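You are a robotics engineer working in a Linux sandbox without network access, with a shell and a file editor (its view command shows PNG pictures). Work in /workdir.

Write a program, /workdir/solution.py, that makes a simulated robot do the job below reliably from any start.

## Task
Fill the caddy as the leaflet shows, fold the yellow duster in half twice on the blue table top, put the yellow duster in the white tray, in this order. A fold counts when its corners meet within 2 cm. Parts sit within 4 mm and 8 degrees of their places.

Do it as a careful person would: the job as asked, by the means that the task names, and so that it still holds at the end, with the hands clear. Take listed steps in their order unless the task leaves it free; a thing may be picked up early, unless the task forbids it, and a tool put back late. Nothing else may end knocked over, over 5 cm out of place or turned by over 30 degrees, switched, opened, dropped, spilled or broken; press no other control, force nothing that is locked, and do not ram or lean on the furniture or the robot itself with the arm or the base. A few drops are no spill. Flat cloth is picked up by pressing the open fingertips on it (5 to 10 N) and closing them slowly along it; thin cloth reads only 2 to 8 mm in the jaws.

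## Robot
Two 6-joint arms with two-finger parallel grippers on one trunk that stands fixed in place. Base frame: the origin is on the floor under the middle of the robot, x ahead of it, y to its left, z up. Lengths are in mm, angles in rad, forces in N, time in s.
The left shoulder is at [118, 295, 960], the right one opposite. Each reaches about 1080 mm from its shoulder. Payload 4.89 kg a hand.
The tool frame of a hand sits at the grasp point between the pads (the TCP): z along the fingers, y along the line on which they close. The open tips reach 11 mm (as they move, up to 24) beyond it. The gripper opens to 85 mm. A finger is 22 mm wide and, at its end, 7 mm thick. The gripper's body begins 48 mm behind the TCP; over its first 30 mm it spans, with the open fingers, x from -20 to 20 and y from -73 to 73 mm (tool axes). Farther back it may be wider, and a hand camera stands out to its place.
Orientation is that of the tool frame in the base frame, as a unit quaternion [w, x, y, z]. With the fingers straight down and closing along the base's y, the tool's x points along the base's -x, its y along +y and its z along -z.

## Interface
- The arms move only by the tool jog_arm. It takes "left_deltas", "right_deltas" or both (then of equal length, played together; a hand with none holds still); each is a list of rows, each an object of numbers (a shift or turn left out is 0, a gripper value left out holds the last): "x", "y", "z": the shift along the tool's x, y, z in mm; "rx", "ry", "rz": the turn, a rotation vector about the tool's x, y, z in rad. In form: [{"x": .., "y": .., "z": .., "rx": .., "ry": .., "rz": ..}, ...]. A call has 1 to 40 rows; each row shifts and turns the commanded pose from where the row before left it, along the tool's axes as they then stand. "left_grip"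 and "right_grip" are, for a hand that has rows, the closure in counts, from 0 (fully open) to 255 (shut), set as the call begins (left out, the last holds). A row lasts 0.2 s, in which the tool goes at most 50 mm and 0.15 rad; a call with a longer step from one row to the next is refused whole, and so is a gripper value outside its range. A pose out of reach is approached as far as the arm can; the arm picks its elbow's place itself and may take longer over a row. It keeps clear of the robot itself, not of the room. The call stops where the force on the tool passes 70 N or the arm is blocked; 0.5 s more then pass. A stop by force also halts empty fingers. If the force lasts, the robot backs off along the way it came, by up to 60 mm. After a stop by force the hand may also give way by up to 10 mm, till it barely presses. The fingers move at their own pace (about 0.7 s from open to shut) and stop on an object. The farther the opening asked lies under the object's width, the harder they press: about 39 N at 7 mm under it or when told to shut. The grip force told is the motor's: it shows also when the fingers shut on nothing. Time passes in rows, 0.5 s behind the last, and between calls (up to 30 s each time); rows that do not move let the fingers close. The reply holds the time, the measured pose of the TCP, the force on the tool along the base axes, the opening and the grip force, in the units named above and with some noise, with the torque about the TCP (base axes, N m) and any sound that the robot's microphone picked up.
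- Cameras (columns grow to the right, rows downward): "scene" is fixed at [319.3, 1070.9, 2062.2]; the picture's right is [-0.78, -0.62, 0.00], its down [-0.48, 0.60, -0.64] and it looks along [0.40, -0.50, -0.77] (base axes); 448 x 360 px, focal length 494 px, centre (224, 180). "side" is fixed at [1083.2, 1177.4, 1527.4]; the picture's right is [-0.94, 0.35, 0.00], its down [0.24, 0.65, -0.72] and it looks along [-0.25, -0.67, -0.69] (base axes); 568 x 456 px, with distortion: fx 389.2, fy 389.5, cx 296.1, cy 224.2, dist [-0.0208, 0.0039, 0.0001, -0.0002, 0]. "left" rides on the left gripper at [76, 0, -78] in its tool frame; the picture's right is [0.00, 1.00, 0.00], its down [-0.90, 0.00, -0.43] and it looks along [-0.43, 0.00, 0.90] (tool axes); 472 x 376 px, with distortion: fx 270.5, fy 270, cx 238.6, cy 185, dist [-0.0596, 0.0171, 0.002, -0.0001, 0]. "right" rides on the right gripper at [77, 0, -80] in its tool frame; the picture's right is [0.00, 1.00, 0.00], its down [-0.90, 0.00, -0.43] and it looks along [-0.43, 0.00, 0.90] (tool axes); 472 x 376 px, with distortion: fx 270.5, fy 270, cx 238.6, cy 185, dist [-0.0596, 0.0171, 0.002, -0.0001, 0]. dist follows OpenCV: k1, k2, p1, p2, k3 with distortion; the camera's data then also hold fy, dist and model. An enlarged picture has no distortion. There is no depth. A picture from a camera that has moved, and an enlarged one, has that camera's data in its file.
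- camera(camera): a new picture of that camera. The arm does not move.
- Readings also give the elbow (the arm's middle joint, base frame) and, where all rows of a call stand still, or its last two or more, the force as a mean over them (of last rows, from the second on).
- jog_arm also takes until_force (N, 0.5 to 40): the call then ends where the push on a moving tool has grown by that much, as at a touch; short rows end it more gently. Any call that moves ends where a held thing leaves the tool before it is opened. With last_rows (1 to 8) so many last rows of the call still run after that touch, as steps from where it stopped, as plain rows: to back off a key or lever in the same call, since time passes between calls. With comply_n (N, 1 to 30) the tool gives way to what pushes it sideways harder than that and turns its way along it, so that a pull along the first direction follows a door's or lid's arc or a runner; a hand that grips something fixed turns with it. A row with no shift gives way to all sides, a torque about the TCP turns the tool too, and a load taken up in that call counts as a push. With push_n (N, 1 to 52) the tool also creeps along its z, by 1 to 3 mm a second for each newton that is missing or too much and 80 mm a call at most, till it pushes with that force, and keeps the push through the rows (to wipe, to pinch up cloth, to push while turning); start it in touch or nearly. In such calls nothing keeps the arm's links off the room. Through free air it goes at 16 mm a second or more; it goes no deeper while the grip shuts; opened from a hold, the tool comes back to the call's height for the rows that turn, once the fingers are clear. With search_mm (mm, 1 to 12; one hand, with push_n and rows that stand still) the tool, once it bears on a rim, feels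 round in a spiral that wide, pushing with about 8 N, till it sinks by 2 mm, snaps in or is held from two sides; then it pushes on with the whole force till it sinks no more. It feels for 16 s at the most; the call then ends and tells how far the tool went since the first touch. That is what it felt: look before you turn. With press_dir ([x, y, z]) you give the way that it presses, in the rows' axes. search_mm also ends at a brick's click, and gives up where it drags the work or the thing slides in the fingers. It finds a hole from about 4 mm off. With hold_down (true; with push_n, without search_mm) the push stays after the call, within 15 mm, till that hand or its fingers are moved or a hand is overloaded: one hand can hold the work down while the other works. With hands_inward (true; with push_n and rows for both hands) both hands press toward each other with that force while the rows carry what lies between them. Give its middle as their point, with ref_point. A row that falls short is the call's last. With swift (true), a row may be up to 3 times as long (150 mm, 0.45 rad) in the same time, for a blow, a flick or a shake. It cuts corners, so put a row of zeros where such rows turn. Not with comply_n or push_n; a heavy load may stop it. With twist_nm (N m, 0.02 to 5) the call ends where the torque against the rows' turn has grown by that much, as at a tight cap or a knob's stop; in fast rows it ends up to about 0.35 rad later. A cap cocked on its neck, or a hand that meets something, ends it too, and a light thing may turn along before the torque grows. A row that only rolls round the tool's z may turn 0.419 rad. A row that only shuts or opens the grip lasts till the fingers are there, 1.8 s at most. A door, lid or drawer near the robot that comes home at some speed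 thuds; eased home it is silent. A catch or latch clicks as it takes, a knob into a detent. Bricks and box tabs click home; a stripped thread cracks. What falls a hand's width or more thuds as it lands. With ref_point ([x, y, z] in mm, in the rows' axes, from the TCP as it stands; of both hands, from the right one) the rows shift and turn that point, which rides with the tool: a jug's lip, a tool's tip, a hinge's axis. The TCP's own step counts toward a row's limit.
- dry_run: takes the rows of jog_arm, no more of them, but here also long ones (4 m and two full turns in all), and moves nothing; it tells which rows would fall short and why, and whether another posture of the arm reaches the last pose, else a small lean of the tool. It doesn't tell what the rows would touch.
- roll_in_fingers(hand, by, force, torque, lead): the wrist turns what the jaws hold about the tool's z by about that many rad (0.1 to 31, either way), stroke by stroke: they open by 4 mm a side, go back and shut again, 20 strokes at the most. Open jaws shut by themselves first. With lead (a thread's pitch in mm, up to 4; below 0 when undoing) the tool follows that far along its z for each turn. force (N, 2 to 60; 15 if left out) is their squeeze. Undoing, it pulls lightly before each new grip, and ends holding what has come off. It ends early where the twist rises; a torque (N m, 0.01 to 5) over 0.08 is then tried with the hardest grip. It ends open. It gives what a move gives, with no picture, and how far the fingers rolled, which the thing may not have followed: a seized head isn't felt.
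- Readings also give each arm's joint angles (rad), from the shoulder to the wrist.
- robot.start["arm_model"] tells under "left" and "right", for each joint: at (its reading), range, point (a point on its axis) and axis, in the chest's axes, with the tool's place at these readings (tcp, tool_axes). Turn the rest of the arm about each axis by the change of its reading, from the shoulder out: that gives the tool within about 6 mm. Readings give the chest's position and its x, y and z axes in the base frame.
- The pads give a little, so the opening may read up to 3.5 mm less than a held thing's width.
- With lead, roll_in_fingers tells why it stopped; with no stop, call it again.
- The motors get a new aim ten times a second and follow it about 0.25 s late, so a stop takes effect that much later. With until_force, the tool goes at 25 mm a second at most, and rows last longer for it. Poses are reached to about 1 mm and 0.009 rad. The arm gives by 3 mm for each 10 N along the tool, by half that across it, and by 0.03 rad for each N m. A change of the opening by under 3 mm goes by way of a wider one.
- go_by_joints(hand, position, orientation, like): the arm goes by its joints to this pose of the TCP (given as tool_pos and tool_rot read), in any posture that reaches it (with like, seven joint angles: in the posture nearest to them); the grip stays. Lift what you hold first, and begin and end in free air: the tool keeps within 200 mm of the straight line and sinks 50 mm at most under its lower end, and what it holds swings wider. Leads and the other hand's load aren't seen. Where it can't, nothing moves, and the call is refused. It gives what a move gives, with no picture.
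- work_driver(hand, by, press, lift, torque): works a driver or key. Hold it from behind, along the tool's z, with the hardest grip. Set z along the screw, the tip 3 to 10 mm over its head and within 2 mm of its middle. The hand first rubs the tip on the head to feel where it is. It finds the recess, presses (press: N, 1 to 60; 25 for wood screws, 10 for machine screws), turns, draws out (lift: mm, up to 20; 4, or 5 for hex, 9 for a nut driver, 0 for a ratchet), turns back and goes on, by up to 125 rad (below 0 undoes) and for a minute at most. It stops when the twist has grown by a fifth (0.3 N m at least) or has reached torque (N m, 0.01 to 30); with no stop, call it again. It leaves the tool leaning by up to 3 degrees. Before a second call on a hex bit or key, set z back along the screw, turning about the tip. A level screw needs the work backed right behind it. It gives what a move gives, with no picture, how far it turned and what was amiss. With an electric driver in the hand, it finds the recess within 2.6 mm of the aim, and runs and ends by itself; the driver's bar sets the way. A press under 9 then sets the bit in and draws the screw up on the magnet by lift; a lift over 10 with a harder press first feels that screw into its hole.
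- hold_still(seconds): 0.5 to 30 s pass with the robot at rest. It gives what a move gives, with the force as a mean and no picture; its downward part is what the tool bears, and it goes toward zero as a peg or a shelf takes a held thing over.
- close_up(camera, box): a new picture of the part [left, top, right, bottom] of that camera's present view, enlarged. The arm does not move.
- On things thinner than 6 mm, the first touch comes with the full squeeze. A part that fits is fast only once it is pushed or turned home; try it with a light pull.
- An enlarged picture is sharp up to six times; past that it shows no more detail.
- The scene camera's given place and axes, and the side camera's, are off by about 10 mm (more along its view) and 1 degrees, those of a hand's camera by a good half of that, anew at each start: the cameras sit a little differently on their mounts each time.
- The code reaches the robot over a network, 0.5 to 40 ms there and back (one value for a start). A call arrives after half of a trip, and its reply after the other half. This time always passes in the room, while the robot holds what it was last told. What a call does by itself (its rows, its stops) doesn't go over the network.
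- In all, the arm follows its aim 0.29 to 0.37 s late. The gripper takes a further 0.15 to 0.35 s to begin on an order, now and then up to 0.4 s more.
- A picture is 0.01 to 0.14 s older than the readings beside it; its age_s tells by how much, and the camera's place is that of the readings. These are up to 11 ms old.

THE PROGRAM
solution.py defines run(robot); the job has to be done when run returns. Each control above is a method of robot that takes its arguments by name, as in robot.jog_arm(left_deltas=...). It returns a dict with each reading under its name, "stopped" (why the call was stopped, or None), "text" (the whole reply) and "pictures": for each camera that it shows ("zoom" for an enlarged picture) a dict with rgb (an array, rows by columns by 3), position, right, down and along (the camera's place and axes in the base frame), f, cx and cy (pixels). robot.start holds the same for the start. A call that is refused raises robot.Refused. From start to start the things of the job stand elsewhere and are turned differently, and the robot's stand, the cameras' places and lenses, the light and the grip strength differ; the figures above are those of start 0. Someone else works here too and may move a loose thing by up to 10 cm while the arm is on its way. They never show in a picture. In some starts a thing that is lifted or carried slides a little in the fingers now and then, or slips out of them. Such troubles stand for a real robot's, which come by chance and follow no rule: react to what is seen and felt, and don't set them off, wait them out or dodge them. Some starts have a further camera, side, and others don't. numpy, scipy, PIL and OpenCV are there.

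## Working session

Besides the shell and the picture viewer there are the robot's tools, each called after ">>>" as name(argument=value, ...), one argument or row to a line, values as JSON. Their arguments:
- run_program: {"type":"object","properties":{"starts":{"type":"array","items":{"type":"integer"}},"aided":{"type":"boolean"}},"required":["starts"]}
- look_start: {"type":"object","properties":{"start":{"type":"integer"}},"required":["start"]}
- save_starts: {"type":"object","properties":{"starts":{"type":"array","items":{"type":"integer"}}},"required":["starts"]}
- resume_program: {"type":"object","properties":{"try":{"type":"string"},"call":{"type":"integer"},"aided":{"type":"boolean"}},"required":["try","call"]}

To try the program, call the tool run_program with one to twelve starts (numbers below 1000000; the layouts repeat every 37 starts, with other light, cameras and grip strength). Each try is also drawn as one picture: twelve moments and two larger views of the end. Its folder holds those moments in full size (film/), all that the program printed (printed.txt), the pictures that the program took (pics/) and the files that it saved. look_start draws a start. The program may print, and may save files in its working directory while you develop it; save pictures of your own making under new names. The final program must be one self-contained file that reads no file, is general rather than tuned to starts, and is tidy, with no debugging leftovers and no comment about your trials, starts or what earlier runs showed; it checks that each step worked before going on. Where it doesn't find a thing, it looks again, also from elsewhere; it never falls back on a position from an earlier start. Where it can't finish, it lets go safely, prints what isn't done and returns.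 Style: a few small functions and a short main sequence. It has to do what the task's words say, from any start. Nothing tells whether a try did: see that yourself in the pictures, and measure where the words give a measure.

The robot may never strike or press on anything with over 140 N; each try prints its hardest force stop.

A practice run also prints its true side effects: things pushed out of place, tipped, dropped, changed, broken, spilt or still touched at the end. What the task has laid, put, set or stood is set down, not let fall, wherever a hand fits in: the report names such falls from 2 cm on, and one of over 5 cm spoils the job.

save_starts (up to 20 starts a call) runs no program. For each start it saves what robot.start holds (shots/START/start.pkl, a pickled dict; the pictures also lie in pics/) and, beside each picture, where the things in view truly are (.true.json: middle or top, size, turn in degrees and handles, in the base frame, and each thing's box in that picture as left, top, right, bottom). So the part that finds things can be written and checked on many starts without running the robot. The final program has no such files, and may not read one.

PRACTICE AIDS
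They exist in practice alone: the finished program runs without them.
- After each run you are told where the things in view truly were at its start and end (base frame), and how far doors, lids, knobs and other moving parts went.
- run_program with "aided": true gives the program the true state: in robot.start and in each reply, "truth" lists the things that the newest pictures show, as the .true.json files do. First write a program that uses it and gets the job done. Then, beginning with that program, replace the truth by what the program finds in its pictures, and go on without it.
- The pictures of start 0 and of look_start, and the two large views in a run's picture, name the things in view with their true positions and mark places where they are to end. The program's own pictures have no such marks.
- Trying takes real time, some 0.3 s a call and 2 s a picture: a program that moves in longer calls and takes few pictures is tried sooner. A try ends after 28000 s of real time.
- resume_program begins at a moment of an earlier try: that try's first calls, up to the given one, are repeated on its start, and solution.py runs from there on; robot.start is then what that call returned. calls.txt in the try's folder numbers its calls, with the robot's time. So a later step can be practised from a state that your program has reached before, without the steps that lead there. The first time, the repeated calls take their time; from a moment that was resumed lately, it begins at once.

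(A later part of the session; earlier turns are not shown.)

```bash
cd /workdir; cat src/10_geom.py src/20_arm.py src/88_outline.py
```

```text
"""Fill the track care caddy, fold the yellow duster twice and lay it in the white tray.

Lengths are in mm. A pose is a 4 x 4 matrix; most helpers also take stacks of poses.
"""
import copy
from contextlib import suppress
from itertools import permutations, product
from types import SimpleNamespace

import cv2
import numpy as np
from scipy import linalg, ndimage
from scipy.spatial import cKDTree
from scipy.spatial.transform import Rotation

X, Y, Z = np.eye(3)


class Trouble(Exception):
    """A step did not work out."""


# ---------------------------------------------------------------- geometry

def norm(v):
    return np.linalg.norm(v, axis=-1)


def unit(v):
    return np.asarray(v, float) / np.maximum(norm(v), 1e-9)[..., None]


def dot(a, b):
    return np.sum(a * b, axis=-1)


def pose(shift=(0, 0, 0), turn=(0, 0, 0)):
    """The pose with this position and this rotation vector."""
    shift, turn = np.broadcast_arrays(np.asarray(shift, float), np.asarray(turn, float))
    T = np.zeros(shift.shape[:-1] + (4, 4))
    T[..., :3, :3] = Rotation.from_rotvec(turn.reshape(-1, 3).copy()).as_matrix().reshape(shift.shape + (3,))
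    T[..., :3, 3], T[..., 3, 3] = shift, 1
    return T


def frame(origin, x, z):
    """The pose at origin with this z axis, and its x axis as near to x as can be."""
    origin, x, z = np.broadcast_arrays(origin, x, unit(z))
    y = unit(np.cross(z, x))
    T = pose(origin)
    T[..., :3, :3] = np.stack([np.cross(y, z), y, z], axis=-1)
    return T


def at(T):
    return T[..., :3, 3]


def axis(T, k):
    return T[..., :3, k]


def carry(T, points):
    """Points (n x 3) given in T, expressed in T's parent frame."""
    return np.asarray(points, float) @ np.swapaxes(T[..., :3, :3], -1, -2) + at(T)[..., None, :]


def local(T, points):
    """Points given in T's parent frame, expressed in T."""
    return (points - at(T)) @ T[:3, :3]


def shifted(T, by):
    return pose(by) @ T


def step_between(A, B):
    """Shift and rotation vector that take pose A to pose B, in A's axes."""
    D = np.linalg.inv(A) @ B
    return np.r_[at(D), Rotation.from_matrix(D[:3, :3]).as_rotvec()]


def heading(angle):
    return np.stack([np.cos(angle), np.sin(angle), 0 * angle], axis=-1)


def bearing(v):
    return np.arctan2(v[..., 1], v[..., 0])


def level(v):
    return unit(v * [1, 1, 0])


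def grid(*ranges):
    """All combinations of the ranges' values, one per row."""
    return np.stack(np.meshgrid(*ranges, indexing="ij"), axis=-1).reshape(-1, len(ranges)).astype(float)


# ---------------------------------------------------------------- arms

UPPER_ARM, FOREARM, WRIST_OFFSET, WRIST_LINK, TOOL_LENGTH = 425, 392, 134, 100, 242
REACH = 803
MOST_ROLL = 2.95
FULLY_OPEN = 85


def finger_tip(opening):
    """How far the fingers reach beyond the TCP."""
    return 24 - 13 * (opening / FULLY_OPEN) ** 2.7


def finger_points(opening):
    """Points on the skin of the two fingers and their links (2 x n x 3), in the tool frame."""
    tip, pad = finger_tip(opening), opening / 2
    cuts = np.array([(tip, pad, pad + 7, 11), (tip - 7, pad, pad + 13, 11), (tip - 37, pad, pad + 17, 11),
                     (tip - 47, 0.8 * pad + 2, pad + 31, 19), (-48, 0, 52 + 0.5 * pad, 20), (-90, 0, 63 + 0.2 * pad, 20)])
    cuts = np.concatenate([np.linspace(a, b, n) for a, b, n in zip(cuts, cuts[1:], (2, 5, 3, 4, 4))])
    across, along = np.array([(a, b) for a, b in grid([-1, -0.5, 0, 0.5, 1], [0, 0.33, 0.67, 1]) if abs(a) == 1 or b % 1 == 0]).T
    z, inner, outer, half = cuts.T[..., None]
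    finger = np.stack(np.broadcast_arrays(half * across, inner + along * (outer - inner), z), axis=-1).reshape(-1, 3)
    return np.array([finger, finger * [1, -1, 1]])


HAND_BODY = np.concatenate([
    grid(np.linspace(66, 98, 3), [-14, 0, 14], [-118, -100, -80]),
    grid([-54, -36, 40], [-17, 0, 17], [-124, -103, -82]),
    [np.r_[40 * heading(a)[:2], z] for a, z in grid(np.arange(12) * np.pi / 6, np.arange(-230, -90, 19))]])


class Arm:
    """One arm: its latest readings, its kinematics and its hand camera."""

    def __init__(self, robot, name, readings):
        self.robot, self.name, self.readings = robot, name, readings
        self.side = 1 if name == "left" else -1
        self.shoulder = np.array(robot.start["arm_model"][name]["point"][0]) + robot.start["chest position"]
        self.lens = lens = robot.start["pictures"][name]
        self.camera_in_tool = np.linalg.inv(self.pose) @ frame(lens["position"], lens["right"], lens["along"])
        self.mount_error, self.balance = np.eye(4), None

    @property
    def pose(self):
        return pose(self.readings[self.name + "_tool_pos"],
                    Rotation.from_quat(np.roll(self.readings[self.name + "_tool_rot"], -1)).as_rotvec())

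    @property
    def opening(self):
        return self.readings[self.name + "_grip_width"]

    @property
    def holds(self):
        return self.readings[self.name + "_gripper_force"] > 10 and self.opening > 0.3

    @property
    def force(self):
        return np.array(self.readings[self.name + "_ft_force"])

    @property
    def torque(self):
        return np.array(self.readings[self.name + "_ft_torque"])

    def wrist(self, tcp, z):
        """Normal of the arm's plane, direction of the last wrist link, and that link's inner end."""
        centre = tcp - TOOL_LENGTH * z - self.shoulder
        swing = bearing(centre) + self.side * np.arcsin(np.minimum(1, WRIST_OFFSET / norm(centre[..., :2])))
        normal = heading(swing + np.pi / 2)
        link = unit(np.cross(z, normal))
        return normal, link, centre - WRIST_LINK * link + self.side * WRIST_OFFSET * normal

    def roll(self, T):
        _, link, _ = self.wrist(at(T), axis(T, 2))
        return np.arctan2(dot(axis(T, 2), np.cross(link, axis(T, 0))), -dot(link, axis(T, 0)))

    def rolled(self, tcp, z, roll):
        """The tool pose with this position, finger direction and angle of the last joint."""
        _, link, _ = self.wrist(tcp, z)
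        return frame(tcp, np.sin(roll)[..., None] * np.cross(z, link) - np.cos(roll)[..., None] * link, z)

    def reaches(self, T):
        normal, _, inner = self.wrist(at(T), axis(T, 2))
        outward = dot(inner, np.cross(normal, Z))
        return (norm(inner) < REACH) & (outward > 120) & (np.abs(self.roll(T)) < MOST_ROLL)

    def links(self, T):
        """Centres of balls of about 50 mm radius that fill the wrist and the forearm."""
        normal, link, inner = self.wrist(at(T), axis(T, 2))
        span = np.minimum(norm(inner), UPPER_ARM + FOREARM - 1)[..., None]
        ahead = (UPPER_ARM ** 2 - FOREARM ** 2 + span ** 2) / (2 * span)
        elbow = ahead * unit(inner) + np.sqrt(UPPER_ARM ** 2 - ahead ** 2) * np.cross(unit(inner), normal)
        joint = inner - self.side * WRIST_OFFSET * normal
        balls = [joint + s * link for s in (0, 50, 100)] + [inner + self.side * s * normal for s in (-80, -35, 15)]
        balls += [inner + t * (elbow - inner) for t in np.linspace(0.12, 1, 8)]
        return np.stack(balls, axis=-2) + self.shoulder

    def between(self, A, B, count):
        """Poses from A to B on a straight line, with the last joint turning evenly within its range."""
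        t = np.arange(1, count + 1) / count
        blend = lambda a, b: a + np.multiply.outer(t, b - a)
        return self.rolled(blend(at(A), at(B)), unit(blend(axis(A, 2), axis(B, 2))), blend(self.roll(A), self.roll(B)))

    def rows_needed(self, A, B, speed):
        turns = Rotation.from_matrix(np.r_[[A], self.between(A, B, 20)][:, :3, :3])
        fastest = 20 * (turns[:-1].inv() * turns[1:]).magnitude().max()
        return int(max(norm(at(B) - at(A)) / (0.2 * speed), fastest / 0.135)) + 1

    def within_reach(self, T):
        """The pose, drawn toward the shoulder as far as it takes to reach it."""
        poses = shifted(T, np.outer(np.arange(0, 200, 5), level(self.shoulder - at(T))))
        return poses[np.argmax(self.reaches(poses))]

    def go(self, *path, **options):
        return move({self: path}, **options)

    def settle_at(self, T, **options):
        """Go to T and trim away what is left of the error."""
        for _ in range(3):
            self.go(T, **options)
            error = step_between(self.pose, T)
            if norm(error[:3]) < 0.6 and norm(error[3:]) < 0.007:
                break

    def grip(self, opening, **options):
        jog({self: [np.zeros(6)] * options.pop("rows", 1)}, opening=opening, **options)


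def as_deltas(rows, first=0):
    """Up to 40 rows of each arm, in the form that the robot takes."""
    return {arm.name + "_deltas": [dict(zip(("x", "y", "z", "rx", "ry", "rz"), map(float, step)))
                                   for step in steps[first:first + 40]] for arm, steps in rows.items()}


def jog(rows, opening=None, **options):
    """Play rows of steps on one or both arms. True if the call ended at a touch that was asked for."""
    first = next(iter(rows))
    for start in range(0, len(rows[first]), 40):
        grips = {arm.name + "_grip": int(np.clip(255 - 3 * opening, 0, 255)) for arm in rows} if opening is not None else {}
        try:
            first.readings.update(first.robot.jog_arm(**as_deltas(rows, start), **(grips if start == 0 else {}), **options))
        except first.robot.Refused as refusal:
            raise Trouble(f"a move was refused: {refusal}")
        stop = first.readings["stopped"]
        if stop and "as much as was asked" not in stop and ("search_mm" not in options or "left the tool" in stop):
            raise Trouble(f"a move {stop}")
        if stop:
            return True
    return False


def rows_along(paths, speed=None):
    """Rows that take one or both arms through equally many poses in step: at this speed, or else three to a pose."""
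    trail = {arm: [arm.pose] for arm in paths}
    for goals in zip(*paths.values()):
        count = max(arm.rows_needed(trail[arm][-1], goal, speed) for arm, goal in zip(paths, goals)) if speed else 3
        for arm, goal in zip(paths, goals):
            trail[arm] += list(arm.between(trail[arm][-1], goal, count))
    return {arm: [step_between(A, B) for A, B in zip(poses, poses[1:])] for arm, poses in trail.items()}


def move(paths, speed=200, **options):
    rows = rows_along(paths, speed)
    if "until_force" not in options:
        rows = {arm: r + [np.zeros(6)] for arm, r in rows.items()}
    touched = jog(rows, **options)
    if not touched and any(norm(at(arm.pose) - at(path[-1])) > 20 for arm, path in paths.items()):
        raise Trouble("a move fell short")
    return touched


def can_move(paths):
    """Whether the robot's own dry run finds the paths free."""
    robot = next(iter(paths)).robot
    try:
        return "fall short" not in robot.dry_run(**as_deltas(rows_along(paths)))["text"]
    except robot.Refused:
        return False


# ---------------------------------------------------------------- seeing the duster

class Duster:
    """What the duster's outline tells: its sharp tips, the four-cornered shape nearest to it, and how it is folded."""

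    def __init__(self, outline):
        self.outline, self.middle = outline, outline.mean(axis=0)
        self.share = cv2.contourArea(np.float32(outline[:, :2])) / DUSTER ** 2
        back, ahead = (np.array([unit(np.roll(outline, way * k, axis=0) - outline) for k in (6, 18)]) for way in (1, -1))
        angles = np.arctan2(np.cross(ahead, back)[..., 2], dot(ahead, back)) % (2 * np.pi)
        blunt = (0.7, 0.3) @ angles
        tips = (blunt == ndimage.minimum_filter1d(blunt, 31, mode="wrap")) & (blunt < 2.6)
        self.tips, self.bluntness = outline[tips], np.maximum(blunt[tips] - 1.8, 0)
        self.outward = -unit(back[1] + ahead[1])[tips]
        self.corners = self.four_corners()
        self.sides = norm(np.roll(self.corners, -1, axis=0) - self.corners)
        rim = np.concatenate([spaced(a, b, 1.5) for a, b in zip(self.corners, np.roll(self.corners, -1, axis=0))])
        self.cuts = cKDTree(outline).query(self.corners)[0]
        self.ragged = max(cKDTree(rim).query(outline)[0].max(), self.cuts.max())

    def four_corners(self):
        """Where the lines meet that fit the middles of the outline's four sides."""
        middle, size, angle = cv2.minAreaRect(np.float32(self.outline[:, :2]))
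        self.size = np.sort(size)
        T = pose(np.r_[middle, self.middle[2]], np.radians(angle) * Z)
        own, lines = local(T, self.outline) / np.r_[size, 2] * 2, []
        for normal in (-Y, X, Y, -X):
            side = self.outline[own @ normal > 1.3 * np.abs(own @ np.cross(Z, normal)), :2]
            dx, dy, x, y = cv2.fitLine(np.float32(side), cv2.DIST_L1, 0, 0.01, 0.01).ravel() if len(side) > 1 else np.zeros(4)
            lines.append(np.cross((x, y, 1), (x + dx, y + dy, 1.0)))
        crossings = np.cross(np.roll(lines, 1, axis=0), lines)
        if np.abs(crossings[:, 2]).min() < 0.7:
            return box(T, np.divide(size, 2), 0)[[0, 4, 6, 2]]
        return crossings / crossings[:, 2:] * (1, 1, self.middle[2])

    def legs(self):
        """If the duster lies folded on its diagonal: each end of that fold, its width, and the corner to which its edge runs."""
        hull = self.outline[cv2.convexHull(np.float32(self.outline[:, :2]), returnPoints=False)[:, 0]]
        ends = max(permutations(hull, 2), key=lambda ends: norm(ends[0] - ends[1]))
        legs = []
        for end, other in permutations(ends) if norm(ends[0] - ends[1]) > 390 and 0.42 < self.share < 0.62 else ():
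            rays = self.outline - end
            edge = unit(min(rays[np.abs(norm(rays) - DUSTER) < 40], key=lambda ray: unit(ray) @ (other - end)))
            length = (rays @ edge)[norm(np.cross(rays, edge)) < 5].max()
            if edge @ unit(other - end) < 0.87:
                near = rays[norm(rays) < 45]
                legs.append((end, norm(near[:, None] - near).max(), end + length * edge))
        return legs

    def lies_folded(self, times):
        """Whether the outline is that of the duster folded in half so many times, with its corners together."""
        wanted = DUSTER / np.array(((1, 1), (2, 1), (2, 2))[times])
        return self.ragged < 14 and np.all(self.size < wanted * 1.04 + 5) and np.all(np.sort(self.sides)[::2] > wanted - 12)


def see_duster(arms, room, sky, near, height=2):
    """The duster as it shows from right above. Where it is not near the spot, the table is searched."""
    park(arms[1])
    chart = Chart(shifted(room.table, height * Z), TABLE_HALF + 10, 1)
    for spot in (near, *carry(room.table, grid([-100], [-350, 0, 350], [0]))):
        yellow, width = np.zeros(chart.shape), None
        for _ in range(2):
            go_to_look(arms[0], room.table, spot - 45 * axis(room.table, 0), (15, 0, 470), sky=sky)
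            view = snap(arms[0], spot if width else None, width)
            share, seen = chart.share([view], duster_pixels)
            yellow = np.where(seen > 0.9, share, yellow)
            patch = next(blobs(yellow > 0.5), None)
            if patch is None:
                break
            spot = chart.points[patch].mean(axis=0)
            width = 2 * norm(chart.points[patch] - spot).max() + 40
        else:
            cells = max(cv2.findContours(np.uint8(patch), cv2.RETR_EXTERNAL, cv2.CHAIN_APPROX_NONE)[0], key=len)[:, 0]
            return Duster(ndimage.gaussian_filter1d(chart.points[cells[:, 1], cells[:, 0]], 1, axis=0, mode="wrap"))
    raise Trouble("the duster was not found")
```

```bash
cd /workdir; cat exp.py lab0.py dev.py src/99_main.py mk.sh
```

```text
_MOST = 4
ASIDE, HINT, OPEN = 0, 0, (70, 70)
def where(tag, paths):
    arm = next(iter(paths)); _R.camera(camera=arm.name)
    log('  ' + tag, state(), 'tips', tf([tip(a) for a in paths]))
def closed_side(room, duster):
    middles = (duster.corners + np.roll(duster.corners, 1, axis=0)) / 2
    k = np.argmax(middles @ G.closed)
    return middles[k], level(middles[k] - middles[k - 2])
def tray_lanes(room, offset=0): return room.tray @ pose((4 - TRAY_HEIGHT) * Z, np.outer(np.arange(4) * np.pi / 2 + offset, Z))
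def blocked(room, sky, points): return np.mean(~room.on(points, 'table') | (sky.top(points, 10) > sky.base + 12))
INTO = ((-95, 72, 0.1), (-16, 52, 0.14), (52, 12, 0.2))
def carry_in(paths, sky, opening=48):
    pinch(paths, sky, opening, SEVERAL_LAYERS); where('pinched', paths)
    follow(paths, 1, -2, speed=90); where('at rim', paths)
    follow(paths, -2, speed=90); where('laid', paths)
    let_loose(paths, 22, backward=True)
def tray_turned(arms, room, sky, duster):
    _, out = closed_side(room, duster); choices, stands = [], []
    for lane in tray_lanes(room):
        stand = lane @ pose((-215, 0, -4)); turn = wrapped(bearing(axis(lane, 0)) - bearing(out)); mid = duster.corners.mean(axis=0)
        way = [steps_at((mid + t * (at(stand) - mid))[None] * (1, 1, 0) + sky.base * Z, bearing(out) + np.pi / 2 + s * turn) for t, s in ((0, 0), (0.15, 0.5), (0.3, 1), (1, 1))]
        choices.append((norm(at(stand) - mid) / 100 + 20 * blocked(room, sky, carry(stand, grid(np.linspace(-84, 84, 7), np.linspace(-84, 84, 7), [0]))), arms[:1], way)); stands.append(stand)
    paths, way = easiest(sky, choices); arm = arms[0]; G.stand = stand = min(stands, key=lambda s: norm(at(s) - way[-1, 0, :3]))
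    touch_down(paths, sky, FULLY_OPEN); dz = (at(arm.pose) - at(paths[arm][0]))[2]
    P = paths[arm]; arm.go(*[shifted(T, (at(P[0])[2] - at(T)[2] + dz) * Z) for T in P[1:]], speed=60, push_n=3)
    let_loose([arm], FULLY_OPEN)
    duster = see_duster(arms, room, sky, at(stand), 8); G.closed = axis(stand, 0); middle, out = closed_side(room, duster)
    start = grips(room, middle[None] - 19 * out, out) + (0, 0, 0, 0, 0.14); lane = stand @ pose((215, 0, 4)); turn = wrapped(bearing(axis(lane, 0)) - bearing(out))
    way = [start, start + (0, 0, 60, 0, 0)] + [steps_at(carry(lane, [(x, 0, z)]), bearing(out) + turn, tilt) for x, z, tilt in INTO]
    carry_in(easiest(sky, [(0, arms[:1], way)])[0], sky)
def tray_corner(arms, room, sky, duster):
    k = np.argmin(norm(duster.corners - true_corners().mean(axis=0))); out = level(duster.corners[k] - duster.corners[k - 2])
    start, choices = grips(room, duster.corners[[k]] - 28 * out, out) + (0, 0, 0, 0, 0.14), []
    for lane in tray_lanes(room, np.pi / 4):
        turn = wrapped(bearing(axis(lane, 0)) - bearing(out))
        down = [steps_at(carry(lane, [(x, 0, z)]), bearing(out) + turn, tilt) for x, z, tilt in ((-270, 250, 0), (-260, 205, 0), (-190, 150, 0), (-110, 110, 0.07), (0, 70, 0.14), (80, 12, 0.2))]
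        way = [start, start + (0, 0, 60, 0, 0), start + np.r_[-80 * out[:2], 250, 0, 0], *down]
        choices.append((0.3 * abs(turn) + 20 * blocked(room, sky, carry(lane, grid(np.linspace(-290, -170, 5), [-40, 0, 40], [0]))), arms[:1], way))
    carry_in(easiest(sky, choices)[0], sky)
def tray_trailer(arms, room, sky, duster):
    f1 = axis(room.bay, 1) * np.sign((duster.middle - true_corners().mean(axis=0)) @ axis(room.bay, 1))
    if f1 @ (at(room.tray) - duster.middle) > 0: G.closed = f1; log('F1 leads')
    middle, out = closed_side(room, duster); start, choices = grips(room, middle[None] - 19 * out, out) + (0, 0, 0, 0, 0.14), []
    for lane in tray_lanes(room):
        a, d = start[0, :3] - 95 * out, carry(lane, [(-215, 0, -4)])[0]; reach = 0.4 * norm(d - a)
        b, c = a + reach * out, d - reach * axis(lane, 0); t = np.linspace(0, 1, 9)[1:, None]
        tail = (1 - t) ** 3 * a + 3 * t * (1 - t) * ((1 - t) * b + t * c) + t ** 3 * d
        ahead = level((1 - t) ** 2 * (b - a) + 2 * t * (1 - t) * (c - b) + t ** 2 * (d - c))
        angles = np.unwrap(np.r_[start[0, 3], bearing(ahead)])[1:]
        curve = steps_at(tail + 80 * ahead + Z * np.minimum(35 + 50 * t, 72), angles, 0.14)[:, None]
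        way = [start, start + (0, 0, 30, 0, 0), *curve] + [steps_at(carry(lane, [(x, 0, z)]), angles[-1], tilt) for x, z, tilt in INTO]
        choices.append((np.abs(np.diff(angles)).max() + norm(d - a) / 100 + 20 * blocked(room, sky, np.r_[tail, tail + 60 * ahead]), arms[:1], way))
    carry_in(easiest(sky, choices)[0], sky)
def _run(robot):
    global HINT, OPEN
    arms, room = cloth_room(robot)
    k = ticket(arms[0].name); G.most = 17; j = k + (arms[0].side < 0)
    OPEN, tray = ((70, 70), (52, 56))[j % 2], (tray_turned, tray_corner, tray_trailer)[k % 3]
    HINT = 3 * arms[0].side
    log('variant', k, OPEN, tray.__name__)
    room.duster[:], room.bay = False, find_bay(room); near = carry(room.bay, [DUSTER / 2 * X])[0]; made = 0; G.closed = axis(room.bay, 0); patted = False
    for n in range(15):
        sky = Skyline(room, PARTS)
        try:
            duster = see_duster(arms, room, sky, near, 2 + 3 * made)
            if made == 0 and not patted and duster.share > 0.97 and duster.ragged < 22:
                pat_corners(arms[0], room, sky, duster); patted = True
            elif made == 0 and not duster.lies_folded(0):
                if n > 7: return
                patted = False; spread_out(arms, room, sky, duster)
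            elif made < 2:
                fold(arms, room, sky, duster); made += 1
            else:
                find_tray(arms[0], room, sky); tray(arms, room, sky, duster); see_duster(arms, room, sky, at(room.tray), 12); find_tray(arms[0], room, sky); return
        except Trouble as trouble:
            print(trouble)
            with suppress(Trouble): put_down(arms, room, sky)

# ======== cloth logging
import os, sys, json, glob
def ticket(name=''):
    for k in range(99):
        try: os.mkdir('/tmp/queue/%s%d' % (name, k)); return k
        except FileExistsError: pass
G = SimpleNamespace(room=None, arms=None, rounds=0, most=7)
def true_corners(): return np.array((_R.truth.get('yellow duster') or {}).get('own_corners') or np.zeros((4, 3)), float)
def tf(p, n=3): return str(local(G.room.table, np.asarray(p)[..., :3])[..., :n].round().astype(int).tolist()).replace(' ', '').replace('],[', ' ').replace('[[', '[').replace(']]', ']')
def state():
    C = true_corners()
    if not C.any(): return ''
    d = np.sort(norm(C[:, None] - C)[np.triu_indices(4, 1)])
    return tf(C) + (' SPREAD %d' % d[-1] if d[-1] < 90 else ' GAPS %d %d' % tuple(d[:2]) if d[1] < 70 else '')
def tip(arm): return carry(arm.pose, [finger_tip(arm.opening) * Z])[0]
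def peek(arms, width=70):
    for arm in arms:
        lens = arm.lens; p = local(arm.pose @ arm.camera_in_tool, tip(arm)); size = np.array(lens['rgb'].shape[1::-1])
        m = np.array([lens['cx'], lens['cy']]) + lens['f'] * p[:2] / p[2]; half = size * min(0.999, lens["f"] * width / p[2] / size[1]) / 2
        m = np.clip(m, half, size - half); _R.close_up(camera=arm.name, box=np.r_[m - half, m + half].tolist())
def _seen(d, arms, room, *a):
    G.room, G.arms = room, arms
    log('SEE %.2f' % d.share, d.size.round(), 'rag %d' % d.ragged, 'TRI' * bool(d.legs()), *['F%d' % t for t in range(3) if d.lies_folded(t)], state(), norm(true_corners() - np.roll(true_corners(), 1, 0)).round().astype(int) if d.share > 0.58 else '')
    G.rounds += 1
    if G.rounds >= G.most: raise _Enough()
def _easy(r, sky, ch):
    p, w = r
    if G.room: log(' way', sys._getframe(2).f_code.co_name, ''.join(a.name[0] for a in p), tf(w[0], 2), tf(w[-1], 2), 'lean', [[int(np.degrees(np.arccos(min(1, -q[k][2, 2])))) for k in (0, -1)] for q in p.values()])
if 'OFFLINE' not in os.environ:
    _after('see_duster', _seen); _after('easiest', _easy)
    _after('pinch', lambda r, paths, *a, **k: (log(' w', *['%.1f/%d' % (a.opening, a.readings[a.name + '_gripper_force']) for a in paths])))
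    _after('can_move', lambda r, p: r or log(' dry run says no'))
    _after('draw_out', lambda r, paths, k: log(' span %d' % norm(np.subtract(*map(tip, paths)))))
    _after('find_tray', lambda r, arm, room, sky: log(' tray', tf(at(room.tray)), 'corners in it', local(room.tray, true_corners())[:, :2].round().astype(int).tolist()))
def true_parts():
    for part in PARTS:
        t = _R.truth.get(part.name); h = part.shape.height
        part.pose = t and pose(t['centre'], np.radians(t['yaw'] + 90) * Z) @ pose(turn=(t['tilt'] > 45) * np.pi / 2 * X) @ pose(-h / 2 * Z)
def clear_parts(arm, room):
    spots = [room.table @ pose((-260 + 55 * (k % 5), 440 + 60 * (k // 5), 0) if arm.side > 0 else (170 + 60 * (k // 5), -250 - 60 * (k % 5), 0)) for k in range(7)]
    for part in sorted([p for p in PARTS if p.pose is not None], key=lambda p: -middle_of(p)[2]):
        if local(room.table, middle_of(part))[1] > 205: continue
        c = middle_of(part); low = part.pose[2, 2] < 0.7
        hold = frame(c * [1, 1, 0] + (760 + 4 if low else c[2] + part.shape.height / 2 - 2) * Z, axis(part.pose, 2) if low else axis(part.pose, 0), -Z)
        if abs(arm.roll(hold)) > 1.6: hold = hold @ pose(turn=np.pi * Z)
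        sky = Skyline(room, PARTS); travel(arm, sky, shifted(hold, 70 * Z), opening=68, speed=240); arm.go(hold); arm.grip(0); part.pose = None
        goal = shifted(hold, (at(spots.pop(0)) - c) * [1, 1, 0])
        try:
            arm.go(arm.within_reach(shifted(hold, 170 * Z)), shifted(goal, 170 * Z), shifted(goal, 12 * Z), speed=240)
            arm.go(shifted(goal, -12 * Z), speed=25, until_force=3)
        except Trouble: pass
        arm.grip(68); arm.go(shifted(arm.pose, 150 * Z), speed=240)
def cloth_room(robot):
    readings = dict(robot.start); arms = [Arm(robot, name, readings) for name in ("left", "right")]
    table = find_table(robot, arms); arms = sorted(arms, key=lambda arm: norm(arm.shoulder - at(table)))
    park(arms[1]); room = explore(arms[0], table); true_parts(); clear_parts(arms[0], room)
    G.room, G.arms = room, arms
    pickle.dump((arms[0].name, arms[0].mount_error, arms[0].balance, {k: v for k, v in room.__dict__.items() if k not in ('chart', 'fine')}, robot.start['arm_model'], robot.start['pictures'], {k: v for k, v in robot.start.items() if k not in ('pictures', 'truth', 'text')}), open('state.pkl', 'wb'))
    return arms, room
def resumed_room(robot, d):
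    name, me, bal, rd, _, pics, st = pickle.load(open('/workdir/runs/%s/state.pkl' % d, 'rb'))
    now = robot.start; robot.start = dict(st, pictures=pics); readings = dict(robot.start)
    arms = sorted([Arm(robot, n, readings) for n in ('left', 'right')], key=lambda a: a.name != name)
    readings.update({k: v for k, v in now.items() if k != 'pictures'})
    arms[0].mount_error, arms[0].balance = me, bal; room = Room(rd['table']); room.__dict__.update(rd)
    room.duster = room.duster * False; room.bay = find_bay(room); G.room, G.arms = room, arms
    return arms, room


# ======== development harness (not part of the final program)
import pickle, time, traceback, builtins, functools
_run = run
np.set_printoptions(suppress=True, precision=1, linewidth=200)
def _offline(r): return type(r).__name__ == 'Replay'
class _Rec:
    def __init__(s, robot):
        s.robot, s.Refused, s.start, s.calls, s.truth, s.t = robot, robot.Refused, robot.start, [], {}, 0
        s.f = open('rec.pkl', 'wb') if not _offline(robot) else None
        s.keep('start', {}, robot.start)
    def keep(s, name, k, r):
        s.calls.append(name); s.t = r.get('time_s', s.t)
        for t in r.get('truth') or []:
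            o = s.truth.get(t['name']); c = lambda t: np.array(t.get('centre', t.get('top')), float)
            if o and norm(c(t) - c(o)) > 4 and t['name'] != _HELD[0] and _L and 'duster' not in t['name']: log('  moved', t['name'], c(t) - c(o), t.get('tilt'))
            s.truth[t['name']] = t
        if r.get('stopped') and 'as much as was asked' not in r['stopped'] and _L: log('  stop:', r['stopped'][:110])
        if s.f:
            r = dict(r, text=r.get('text', '')[:300] if r.get('stopped') or k.get('search_mm') else ''); r['truth'] = [{q: t.get(q) for q in ('name', 'centre', 'top', 'yaw', 'tilt', 'own_corners', 'lies_open', 'top_z') if q in t} for t in r.get('truth') or []]; k = {q: (len(v) if q.endswith('deltas') else v) for q, v in k.items()}; r['pictures'] = {n: dict(p, rgb=None) for n, p in (r.get('pictures') or {}).items()}
            pickle.dump((name, k, r), s.f); s.f.flush()
    def __getattr__(s, name):
        def call(**k):
            try: r = getattr(s.robot, name)(**k)
            except s.Refused as e:
                s.keep(name, k, {'refused': str(e)}); raise
            s.keep(name, k, r); return r
        return call
_R = None; _L = None; _HELD = [None]
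def log(*a):
    _L.write('%5.0f #%d ' % (_R.t, len(_R.calls) - 1) + ' '.join(('%.2f' % x) if isinstance(x, float) else str(x) for x in a) + '\n'); _L.flush()
_TROUBLES = [0]
class _Enough(BaseException): pass
def print(*a):
    log('!!', *a); _TROUBLES[0] += 1
    if _TROUBLES[0] >= _MOST and not _offline(_R.robot): raise _Enough()
_MOST = 4
def _err(part, T=None):
    T = part.pose if T is None else T; t = _R.truth.get(part.name)
    if T is None or not t: return '-'
    c = carry(T, [[0, 0, part.shape.height / 2]])[0]; tilt = np.degrees(np.arccos(np.clip(T[2, 2], -1, 1)))
    return '%s/%.0f(%d)' % (c - t['centre'] if norm(c - t['centre']) > 1.8 else 'ok', tilt, t['tilt'])
def _after(name, f):
    g = globals()[name]
    @functools.wraps(g)
    def h(*a, **k):
        r = g(*a, **k); f(r, *a, **k); return r
    globals()[name] = h
_after('explore', lambda r, arm, t: log('room', at(r.table), np.degrees(bearing(axis(r.table, 0))), 'caddy', at(r.caddy) - _R.truth.get('track care caddy', {}).get('centre', 0), 'mount', at(arm.mount_error)))
_after('survey', lambda r, *a, **k: log('survey', *[p.name.replace('wheel ', '')[:4] + ':' + _err(p) for p in PARTS if not p.placed and (p.pose is None or not _R.truth.get(p.name) or norm(middle_of(p) - _R.truth[p.name]['centre']) > 4)]))
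_after('inspect', lambda r, arm, room, p: log('inspect', p.name, len(r), _err(p)))
_after('plan_transfer', lambda r, *a: (not r or r.cost > 4) and log('plan', *([r.cost, 'tilts', int(np.degrees(np.arccos(min(1, -(r.start @ r.hold)[2, 2])))), int(np.degrees(np.arccos(min(1, -(r.goal @ r.hold)[2, 2])))), 'open', r.pick_opening, r.place_opening] if r else [None])))
_after('pick', lambda r, arm, room, p, *a: _HELD.__setitem__(0, p.name))
_c = [None]
def _tc(r, room, views, *a):
    if not r and len(views) > 2 or (_c[0] is not None and room.caddy is not _c[0]): log('caddy', r, len(views), at(room.caddy) - _R.truth.get('track care caddy', {}).get('centre', 0))
    _c[0] = room.caddy
_after('track_caddy', _tc)
_after('lower', lambda r, arm, t: at(arm.pose)[2] - at(t)[2] > 3 and log('lowered', at(arm.pose)[2] - at(t)[2]))
_after('seen_hold', lambda r, arm, p, hold: (r is not hold or not _err(p, arm.pose @ np.linalg.inv(r)).startswith('ok')) and log('hold', step_between(r, hold) * [1, 1, 1, 57, 57, 57] if r is not hold else 'kept', 'true', _err(p, arm.pose @ np.linalg.inv(r))))
_after('seen_seated', lambda r, arm, room, p: log('seated', r, _err(p)))
_after('put_aside', lambda r, arm, room, p, *a: log('aside', p.name, r))
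def run(robot):
    global _R, _L
    _L = open('log.txt' if not _offline(robot) else '/tmp/replay_log.txt', 'w'); _R = _Rec(robot)
    try: _run(_R)
    except _Enough: pass
    except Exception:
        log(traceback.format_exc()[-900:])
        if _offline(robot): raise
    log('end, cpu', time.process_time()); _L.close(); _R.f and _R.f.close()


def run(robot):
    readings = dict(robot.start)
    arms = [Arm(robot, name, readings) for name in ("left", "right")]
    table = find_table(robot, arms)
    main, helper = sorted(arms, key=lambda arm: norm(arm.shoulder - at(table)))
    park(helper)
    room = explore(main, table)
    fill_caddy(main, room)
#!/bin/bash
cd /workdir; cat "$@" > solution.py; python3 -m py_compile solution.py
```

```bash
cd /workdir; cat src/70_plan.py src/75_look.py
```

```text
# ---------------------------------------------------------------- keeping clear, and choosing a grasp

HOVER, WALL_HEIGHT = 70, 2000

# Room beside the part for each finger, room to keep round the fingers, and the cost of making do with that
BERTHS = ((8, 6, 0), (5.5, 3.5, 1.5), (13, 3.5, 2), (4, 2, 4))


class Skyline:
    """How high the table is built up at each spot, with these parts on it."""

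    def __init__(self, room, parts):
        self.chart, self.base, self.grown = room.fine, at(room.table)[2], {}
        behind = np.maximum.accumulate(room.clutter)
        piles = [np.minimum(2.5 * room.chart.cell * depth + foot * (depth > 0), top)
                 for depth, foot, top in ((np.cumsum(behind, axis=0), 20, 290), (depth_in(room.duster), 5, 65))]
        points = self.chart.points
        rim = TRAY_HEIGHT * (np.abs(outside(local(room.tray, points), TRAY_HALF) + 3) < 4)
        self.heights = np.float32(np.max([room.chart.read(np.maximum(*piles), points), room.ground(points) - self.base, rim], axis=0))
        self.heights[self.chart.own[..., 0] > TABLE_HALF[0]] = WALL_HEIGHT
        for part in parts:
            if part.pose is not None:
                self.add(part.shape, part.pose)

    def add(self, shape, T):
        points = carry(T, np.r_[shape.skin, shape.edge_table[0]])
        cells = np.round(local(self.chart.pose, points)[:, :2] / self.chart.cell + self.chart.count).astype(int)
        np.maximum.at(self.heights, tuple(np.clip(cells, 0, 2 * self.chart.count).T), points[:, 2] - self.base)

    def top(self, points, margin):
        """The height of the highest thing within the margin round each point."""
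        if margin not in self.grown:
            size = 2 * round(margin / self.chart.cell) + 1
            kind = cv2.MORPH_ELLIPSE if margin < 20 else cv2.MORPH_RECT
            self.grown[margin] = cv2.dilate(self.heights, cv2.getStructuringElement(kind, (size, size)))
        return self.base + self.chart.read(self.grown[margin], points)

    def gap(self, points, margin):
        return np.min(points[..., 2] - self.top(points, margin), axis=-1)

    def hand_gap(self, arm, poses, opening, margin):
        """For each pose, how far the arm could sink before it touches something."""
        return np.min([self.gap(carry(poses, finger_points(opening).reshape(-1, 3)), margin),
                       self.gap(carry(poses, HAND_BODY), 14) - 6, self.gap(arm.links(poses), 50) - 55], axis=0)


def travel(arm, sky, goal, load=None, opening=None, speed=200, low=False):
    """Go up as far as is needed to pass over everything, then across, then down to the goal."""
    start = arm.pose
    lowest = max(0 if low else at(start)[2], at(goal)[2], 0 if load is not None else sky.base + 135)
    for height in lowest + np.arange(0, 300, 12):
        up, over = (arm.within_reach(shifted(T, (height - at(T)[2]) * Z)) for T in (start, goal))
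        path = np.r_[[up], arm.between(up, over, 40)]
        gap = sky.hand_gap(arm, path, max(arm.opening, opening or 0), 12).min()
        if gap > 12 and (load is None or sky.gap(carry(path, load), 12).min() > 12):
            return arm.go(up, over, goal, speed=speed, opening=opening)
    raise Trouble("there is no free way")


def symmetries(shape):
    """The poses that lay the shape on itself."""
    turns = pose(turn=np.outer(np.arange(0, 6.2, np.pi / (12 if shape.round else 1)), Z))
    return turns if shape.ends_differ else np.r_[turns, turns @ pose(shape.height * Z, np.pi * X)]


def grasps(shape):
    """For each pair of sides: the width, tool poses in the shape's frame that hold it there, and their costs."""
    widest = shape.rings[:, :2].max(axis=0)
    top = shape.rings[shape.rings[:, 0] > 0.9 * widest[0], 2].max()
    pad = grid(np.linspace(-10, 10, 7), [0], -np.arange(1.5, 35, 3))
    for side in range(1 if shape.round else 2):
        width, span, along = 2 * widest[1 - side], 3.3 if shape.round else widest[side], (X, Y)[side]
        offsets = np.arange(-4, 5) * (max(span, 10) / 4)
        pitch, offset, height = grid(np.arange(-12, 12) * np.pi / 12, offsets, np.arange(top, 0, -1.5 - top / 25)).T[..., None]
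        fingers = np.sin(pitch) * along - np.cos(pitch) * Z
        tips = frame(offset * along + height * Z, np.cross(np.cross(Z, along), fingers), fingers)
        touch = carry(tips, pad)
        touching = (np.abs(touch @ along) < span) & (touch[..., 2] > 0) & (touch[..., 2] < top)
        count = np.maximum(touching.sum(axis=1), 1)
        centre = np.sum(touch * touching[..., None], axis=1) / count[:, None]
        lopsided = np.abs(touching @ pad[:, 0]) / count + np.abs(centre @ along) / 2
        costs = (8 if shape.round else 20) / count + 0.12 * lopsided + 0.02 * np.abs(centre[:, 2] - top / 2)
        yield width, (tips @ pose(-finger_tip(width) * Z))[count > 4], costs[count > 4]


def posture_costs(arm, sky, poses, width):
    """What it costs the arm to take these poses; infinite where it plainly cannot."""
    costs = np.full(poses.shape[:-2], np.inf)
    steep = poses[..., 2, 2] < -0.48
    T = poses[steep]
    tips = grid([-11, 11], [-width / 2 - 9, width / 2 + 9], [finger_tip(width)])
    can = arm.reaches(T) & arm.reaches(shifted(T, HOVER * Z)) & (sky.gap(carry(T, tips), 0) > 1)
    costs[steep] = np.where(can, 3 * np.arccos(np.minimum(-T[:, 2, 2], 1)) ** 1.5 + 0.25 * np.abs(arm.roll(T)), np.inf)
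    return costs


def berth_costs(arm, sky, poses, costs, width):
    """The costs with that of a tight spot added, and how wide to open the hand at each pose."""
    untried, openings, extra = np.isfinite(costs), np.zeros(costs.shape), np.full(costs.shape, np.inf)
    for room_for_finger, margin, cost in BERTHS:
        opening, fits = width + 2 * room_for_finger, untried.copy()
        fits[untried] = sky.hand_gap(arm, poses[untried], opening, margin) > 1.5
        extra[fits], openings[fits], untried = cost, opening, untried & ~fits
    return costs + extra, openings


def plan_transfer(arm, room, part, goal):
    """The best way to take the part from where it is to the goal in one grasp, or None."""
    start = frame(at(part.pose), Z, axis(part.pose, 2)) if part.shape.round and part.pose[2, 2] < 0.98 else part.pose
    ends, skies, best = [T @ symmetries(part.shape) for T in (start, goal)], [], None
    for T in (start, goal):
        skies.append(Skyline(room, [other for other in PARTS if other is not part]))
        skies[-1].add(part.shape, T)
    for width, holds, costs in grasps(part.shape):
        postures = [posture_costs(arm, sky, end[:, None] @ holds, width) for sky, end in zip(skies, ends)]
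        least = costs + postures[0].min(axis=0) + postures[1].min(axis=0)
        for batch in np.array_split(np.argsort(least), len(least) // 15):
            if least[batch[0]] >= (best.cost - 0.5 if best else np.inf):
                break
            (picking, pick_openings), (placing, place_openings) = (
                berth_costs(arm, sky, end[:, None] @ holds[batch], posture[:, batch], width)
                for sky, end, posture in zip(skies, ends, postures))
            total = costs[batch] + picking.min(axis=0) + placing.min(axis=0)
            k = total.argmin()
            i, j = picking[:, k].argmin(), placing[:, k].argmin()
            if total[k] < (best.cost if best else np.inf):
                best = SimpleNamespace(cost=total[k], width=width, hold=holds[batch[k]], start=ends[0][i], goal=ends[1][j],
                                       pick_opening=pick_openings[i, k], place_opening=place_openings[j, k])
    return best


def free_spots(room, parts, near):
    """Bare, flat spots well away from these parts and all else, the nearest to a point first."""
    sky = Skyline(room, parts)
    spots = Chart(room.table, TABLE_HALF - 70, 15).points.reshape(-1, 3)
    spots[:, 2] = room.ground(spots)
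    rim = np.abs(outside(local(room.board, spots), BOARD_HALF))
    spots = spots[(sky.top(spots, 50) < spots[:, 2] + 10) & (rim > 40) & ~room.on(spots, "caddy", "tray")]
    return spots[np.argsort(norm(spots - near))]


# ---------------------------------------------------------------- looking round

def go_to_look(arm, table, target, offset, turn=0, sky=None):
    """Aim the camera at the target from this offset in the table's axes, or from as near to there as the arm gets."""
    eye = target + table[:3, :3] @ offset
    for _ in range(40):
        T = sight_pose(eye, target, bearing(axis(table, 0)) + turn)
        if not arm.reaches(T):
            eye = eye + 15 * level(arm.shoulder - eye)
        elif sky and sky.hand_gap(arm, T, FULLY_OPEN, 12) < 20:
            eye = eye + 12 * Z - 6 * axis(table, 0)
        else:
            break
    opening = None if arm.holds else FULLY_OPEN
    if sky:
        travel(arm, sky, T, opening=opening, speed=240)
    else:
        arm.go(T, opening=opening, speed=240)


def look(arm, table, target, offset, turn=0, width=None, sky=None):
    go_to_look(arm, table, target, offset, turn, sky)
    return snap(arm, target if width else None, width)


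def park(arm):
    arm.go(frame(np.array([440, 450 * arm.side, 1100]), -X, -Z), speed=240)


def find_table(robot, arms):
    """The table's rough pose from the fixed cameras; if they don't show it, again with the arms drawn back."""
    pictures = robot.start["pictures"]
    names = [name for name in pictures if name not in ("left", "right")]
    for _ in range(2):
        in_the_way = np.concatenate([arm.links(arm.pose) for arm in arms])
        views = [View(pictures[name], in_the_way=in_the_way) for name in names]
        table, match = find_rectangle(views, "table", TABLE_HALF + 20, Chart(pose((600, 0, TABLE_HEIGHT)), (1300, 1500), 20))
        if match > 0.2:
            return facing_away(table)
        for arm in arms:
            park(arm)
        pictures = {name: robot.camera(camera=name)["pictures"][name] for name in names}
    raise Trouble("the blue table was not found")


def best_caddy(views, table):
    finds = [find_caddy(view, table) for view in views if view.shows["wood"].mean() > 0.04]
    return max(finds, key=lambda find: find[1], default=(table, 0))


def overview(arm, table):
    """Pictures of the whole table from high up, and the pose of the caddy in them."""
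    views = []
    for x, ys in ((-150, (-390, -130, 130, 390)), (-50, (260, 0, -260))):
        views += [look(arm, table, carry(table, [(x, y, 0)])[0], (-130, 0, 470)) for y in ys]
        caddy, match = best_caddy(views[-len(ys):], table)
        if match > 22:
            return views, caddy
    raise Trouble("the caddy was not found")


def explore(arm, table):
    """Calibrate the hand's camera on the caddy's holes, and find the big things on the table."""
    views, caddy = overview(arm, table)
    stands = (((-30, 110, 270), -1.3), ((-10, 0, 290), 0), ((-30, -110, 270), 1.3), ((-150, 0, 250), 0))
    near = [look(arm, caddy, at(caddy), offset, turn, 190) for offset, turn in stands]
    views += [look(arm, caddy, carry(caddy, [(-40, y, 0)])[0], (-30, 0, 300)) for y in (-130, 130)]
    caddy, edges = fit_edges(CADDY, caddy, near + views, (12, 12, 9, 9, 6, 6, 4, 3, 2, 1.5, 1.5), (30, 30, 30, 0, 0, 0.1), calibrate=True)
    if fit_edges(CADDY, caddy, near, (1.5,), np.zeros(6))[1] < 0.5:
        raise Trouble("the camera could not be calibrated on the caddy")
    table = shifted(table, (at(caddy)[2] - CADDY.height - BOARD_HEIGHT - at(table)[2]) * Z)
    room = Room(locate(views, "table", TABLE_HALF, Chart(table, TABLE_HALF + 200, 10)))
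    room.caddy = caddy
    room.board = locate(views, "wood", BOARD_HALF, Chart(shifted(room.table, BOARD_HEIGHT * Z), TABLE_HALF, 6))
    room.tray = locate(views, "white", TRAY_HALF, Chart(shifted(room.table, TRAY_HEIGHT * Z), TABLE_HALF, 6))
    room.map_duster(views)
    room.map_clutter(views)
    return room


def track_caddy(room, views, start):
    """Fit the caddy anew, from this pose, to the rims that the parts leave in sight; they move along with it."""
    placed = [part for part in PARTS if part.placed]
    views = [view.without([carry(hole_of(start, part), part.shape.corners.clip([-99, -99, CADDY.depth], None))
                           for part in placed]) for view in views]
    caddy, edges = fit_edges(CADDY, start, views, (6, 4, 3, 2, 1.5, 1.5), (3, 3, 0, 0, 0, 0.01))
    if edges > 0.45 and norm(carry(caddy, CADDY.points) - carry(room.caddy, CADDY.points)).max() > 1.5:
        room.caddy = caddy
        for part in placed:
            part.pose = hole_of(caddy, part)
    return edges > 0.45


def survey(arm, room, whole_table=False):
    """Look over the board and its surroundings, or over the whole table, and find the parts that are still loose."""
    middle = 0 if whole_table else local(room.table, at(room.board))[1] - 40
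    front = [(-200, y, -110) for y in np.arange(-450, 451, 180) if whole_table or abs(y) < 300]
    back = [(-100 + 60 * whole_table, y, -10) for y in np.arange(420, -421, -210) if whole_table or abs(y) < 300]
    sky = Skyline(room, PARTS)
    views = [look(arm, room.table, carry(room.table, [(x, middle + y, 0)])[0], (lean, 0, 320), sky=sky)
             for x, y, lean in front + back]
    if not track_caddy(room, views, room.caddy):
        track_caddy(room, views, best_caddy(views, room.table)[0])
    room.map_duster(views)
    for view in views:
        room.weigh(view)
    for part in sorted(PARTS, key=lambda part: (not part.placed, PLAINEST_FIRST.index(part.shape.colours[0]))):
        if not part.placed:
            fits = search(room, part, views)
            part.leads = [T for score, _, T in fits[:3] if score > 0.14]
            part.pose = part.leads[0] if part.leads else None
        for view in views if part.pose is not None else ():
            explain(view, part)


def close_look(arm, room, part, offset):
    """An enlarged picture of the part, without the parts that stand in front of it."""
    middle = middle_of(part)
    view = look(arm, room.table, middle, offset, width=55 + 0.7 * part.shape.height, sky=Skyline(room, PARTS))
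    nearer = lambda other: norm((middle_of(other) - at(view.camera))[:2]) < norm((middle - at(view.camera))[:2])
    view = view.without([carry(other.pose, other.shape.corners) for other in PARTS if other.placed and nearer(other)])
    room.weigh(view)
    return view


def inspect(arm, room, part):
    """Follow the part's leads till enlarged pictures show it, and fit its pose to them; returns the pictures."""
    for part.pose in part.leads:
        views = []
        for offset in ((-90, 70, 220), (10, -70, 230), (-100, -50, 210)):
            views.append(close_look(arm, room, part, offset))
            if len(views) > 1:
                spots = middle_of(part) + grid(range(-15, 16, 3), range(-15, 16, 3), [0])
                poses = [part.pose, *likely_poses(room, part.shape, views, spots)]
                _, edges, T = best_fit(room, part.shape, views, poses, 12)
                if edges > 0.5:
                    part.pose, part.leads = T, [T]
                    return views
    part.pose, part.leads = None, []
    raise Trouble(f"the {part.name} was not found")
```

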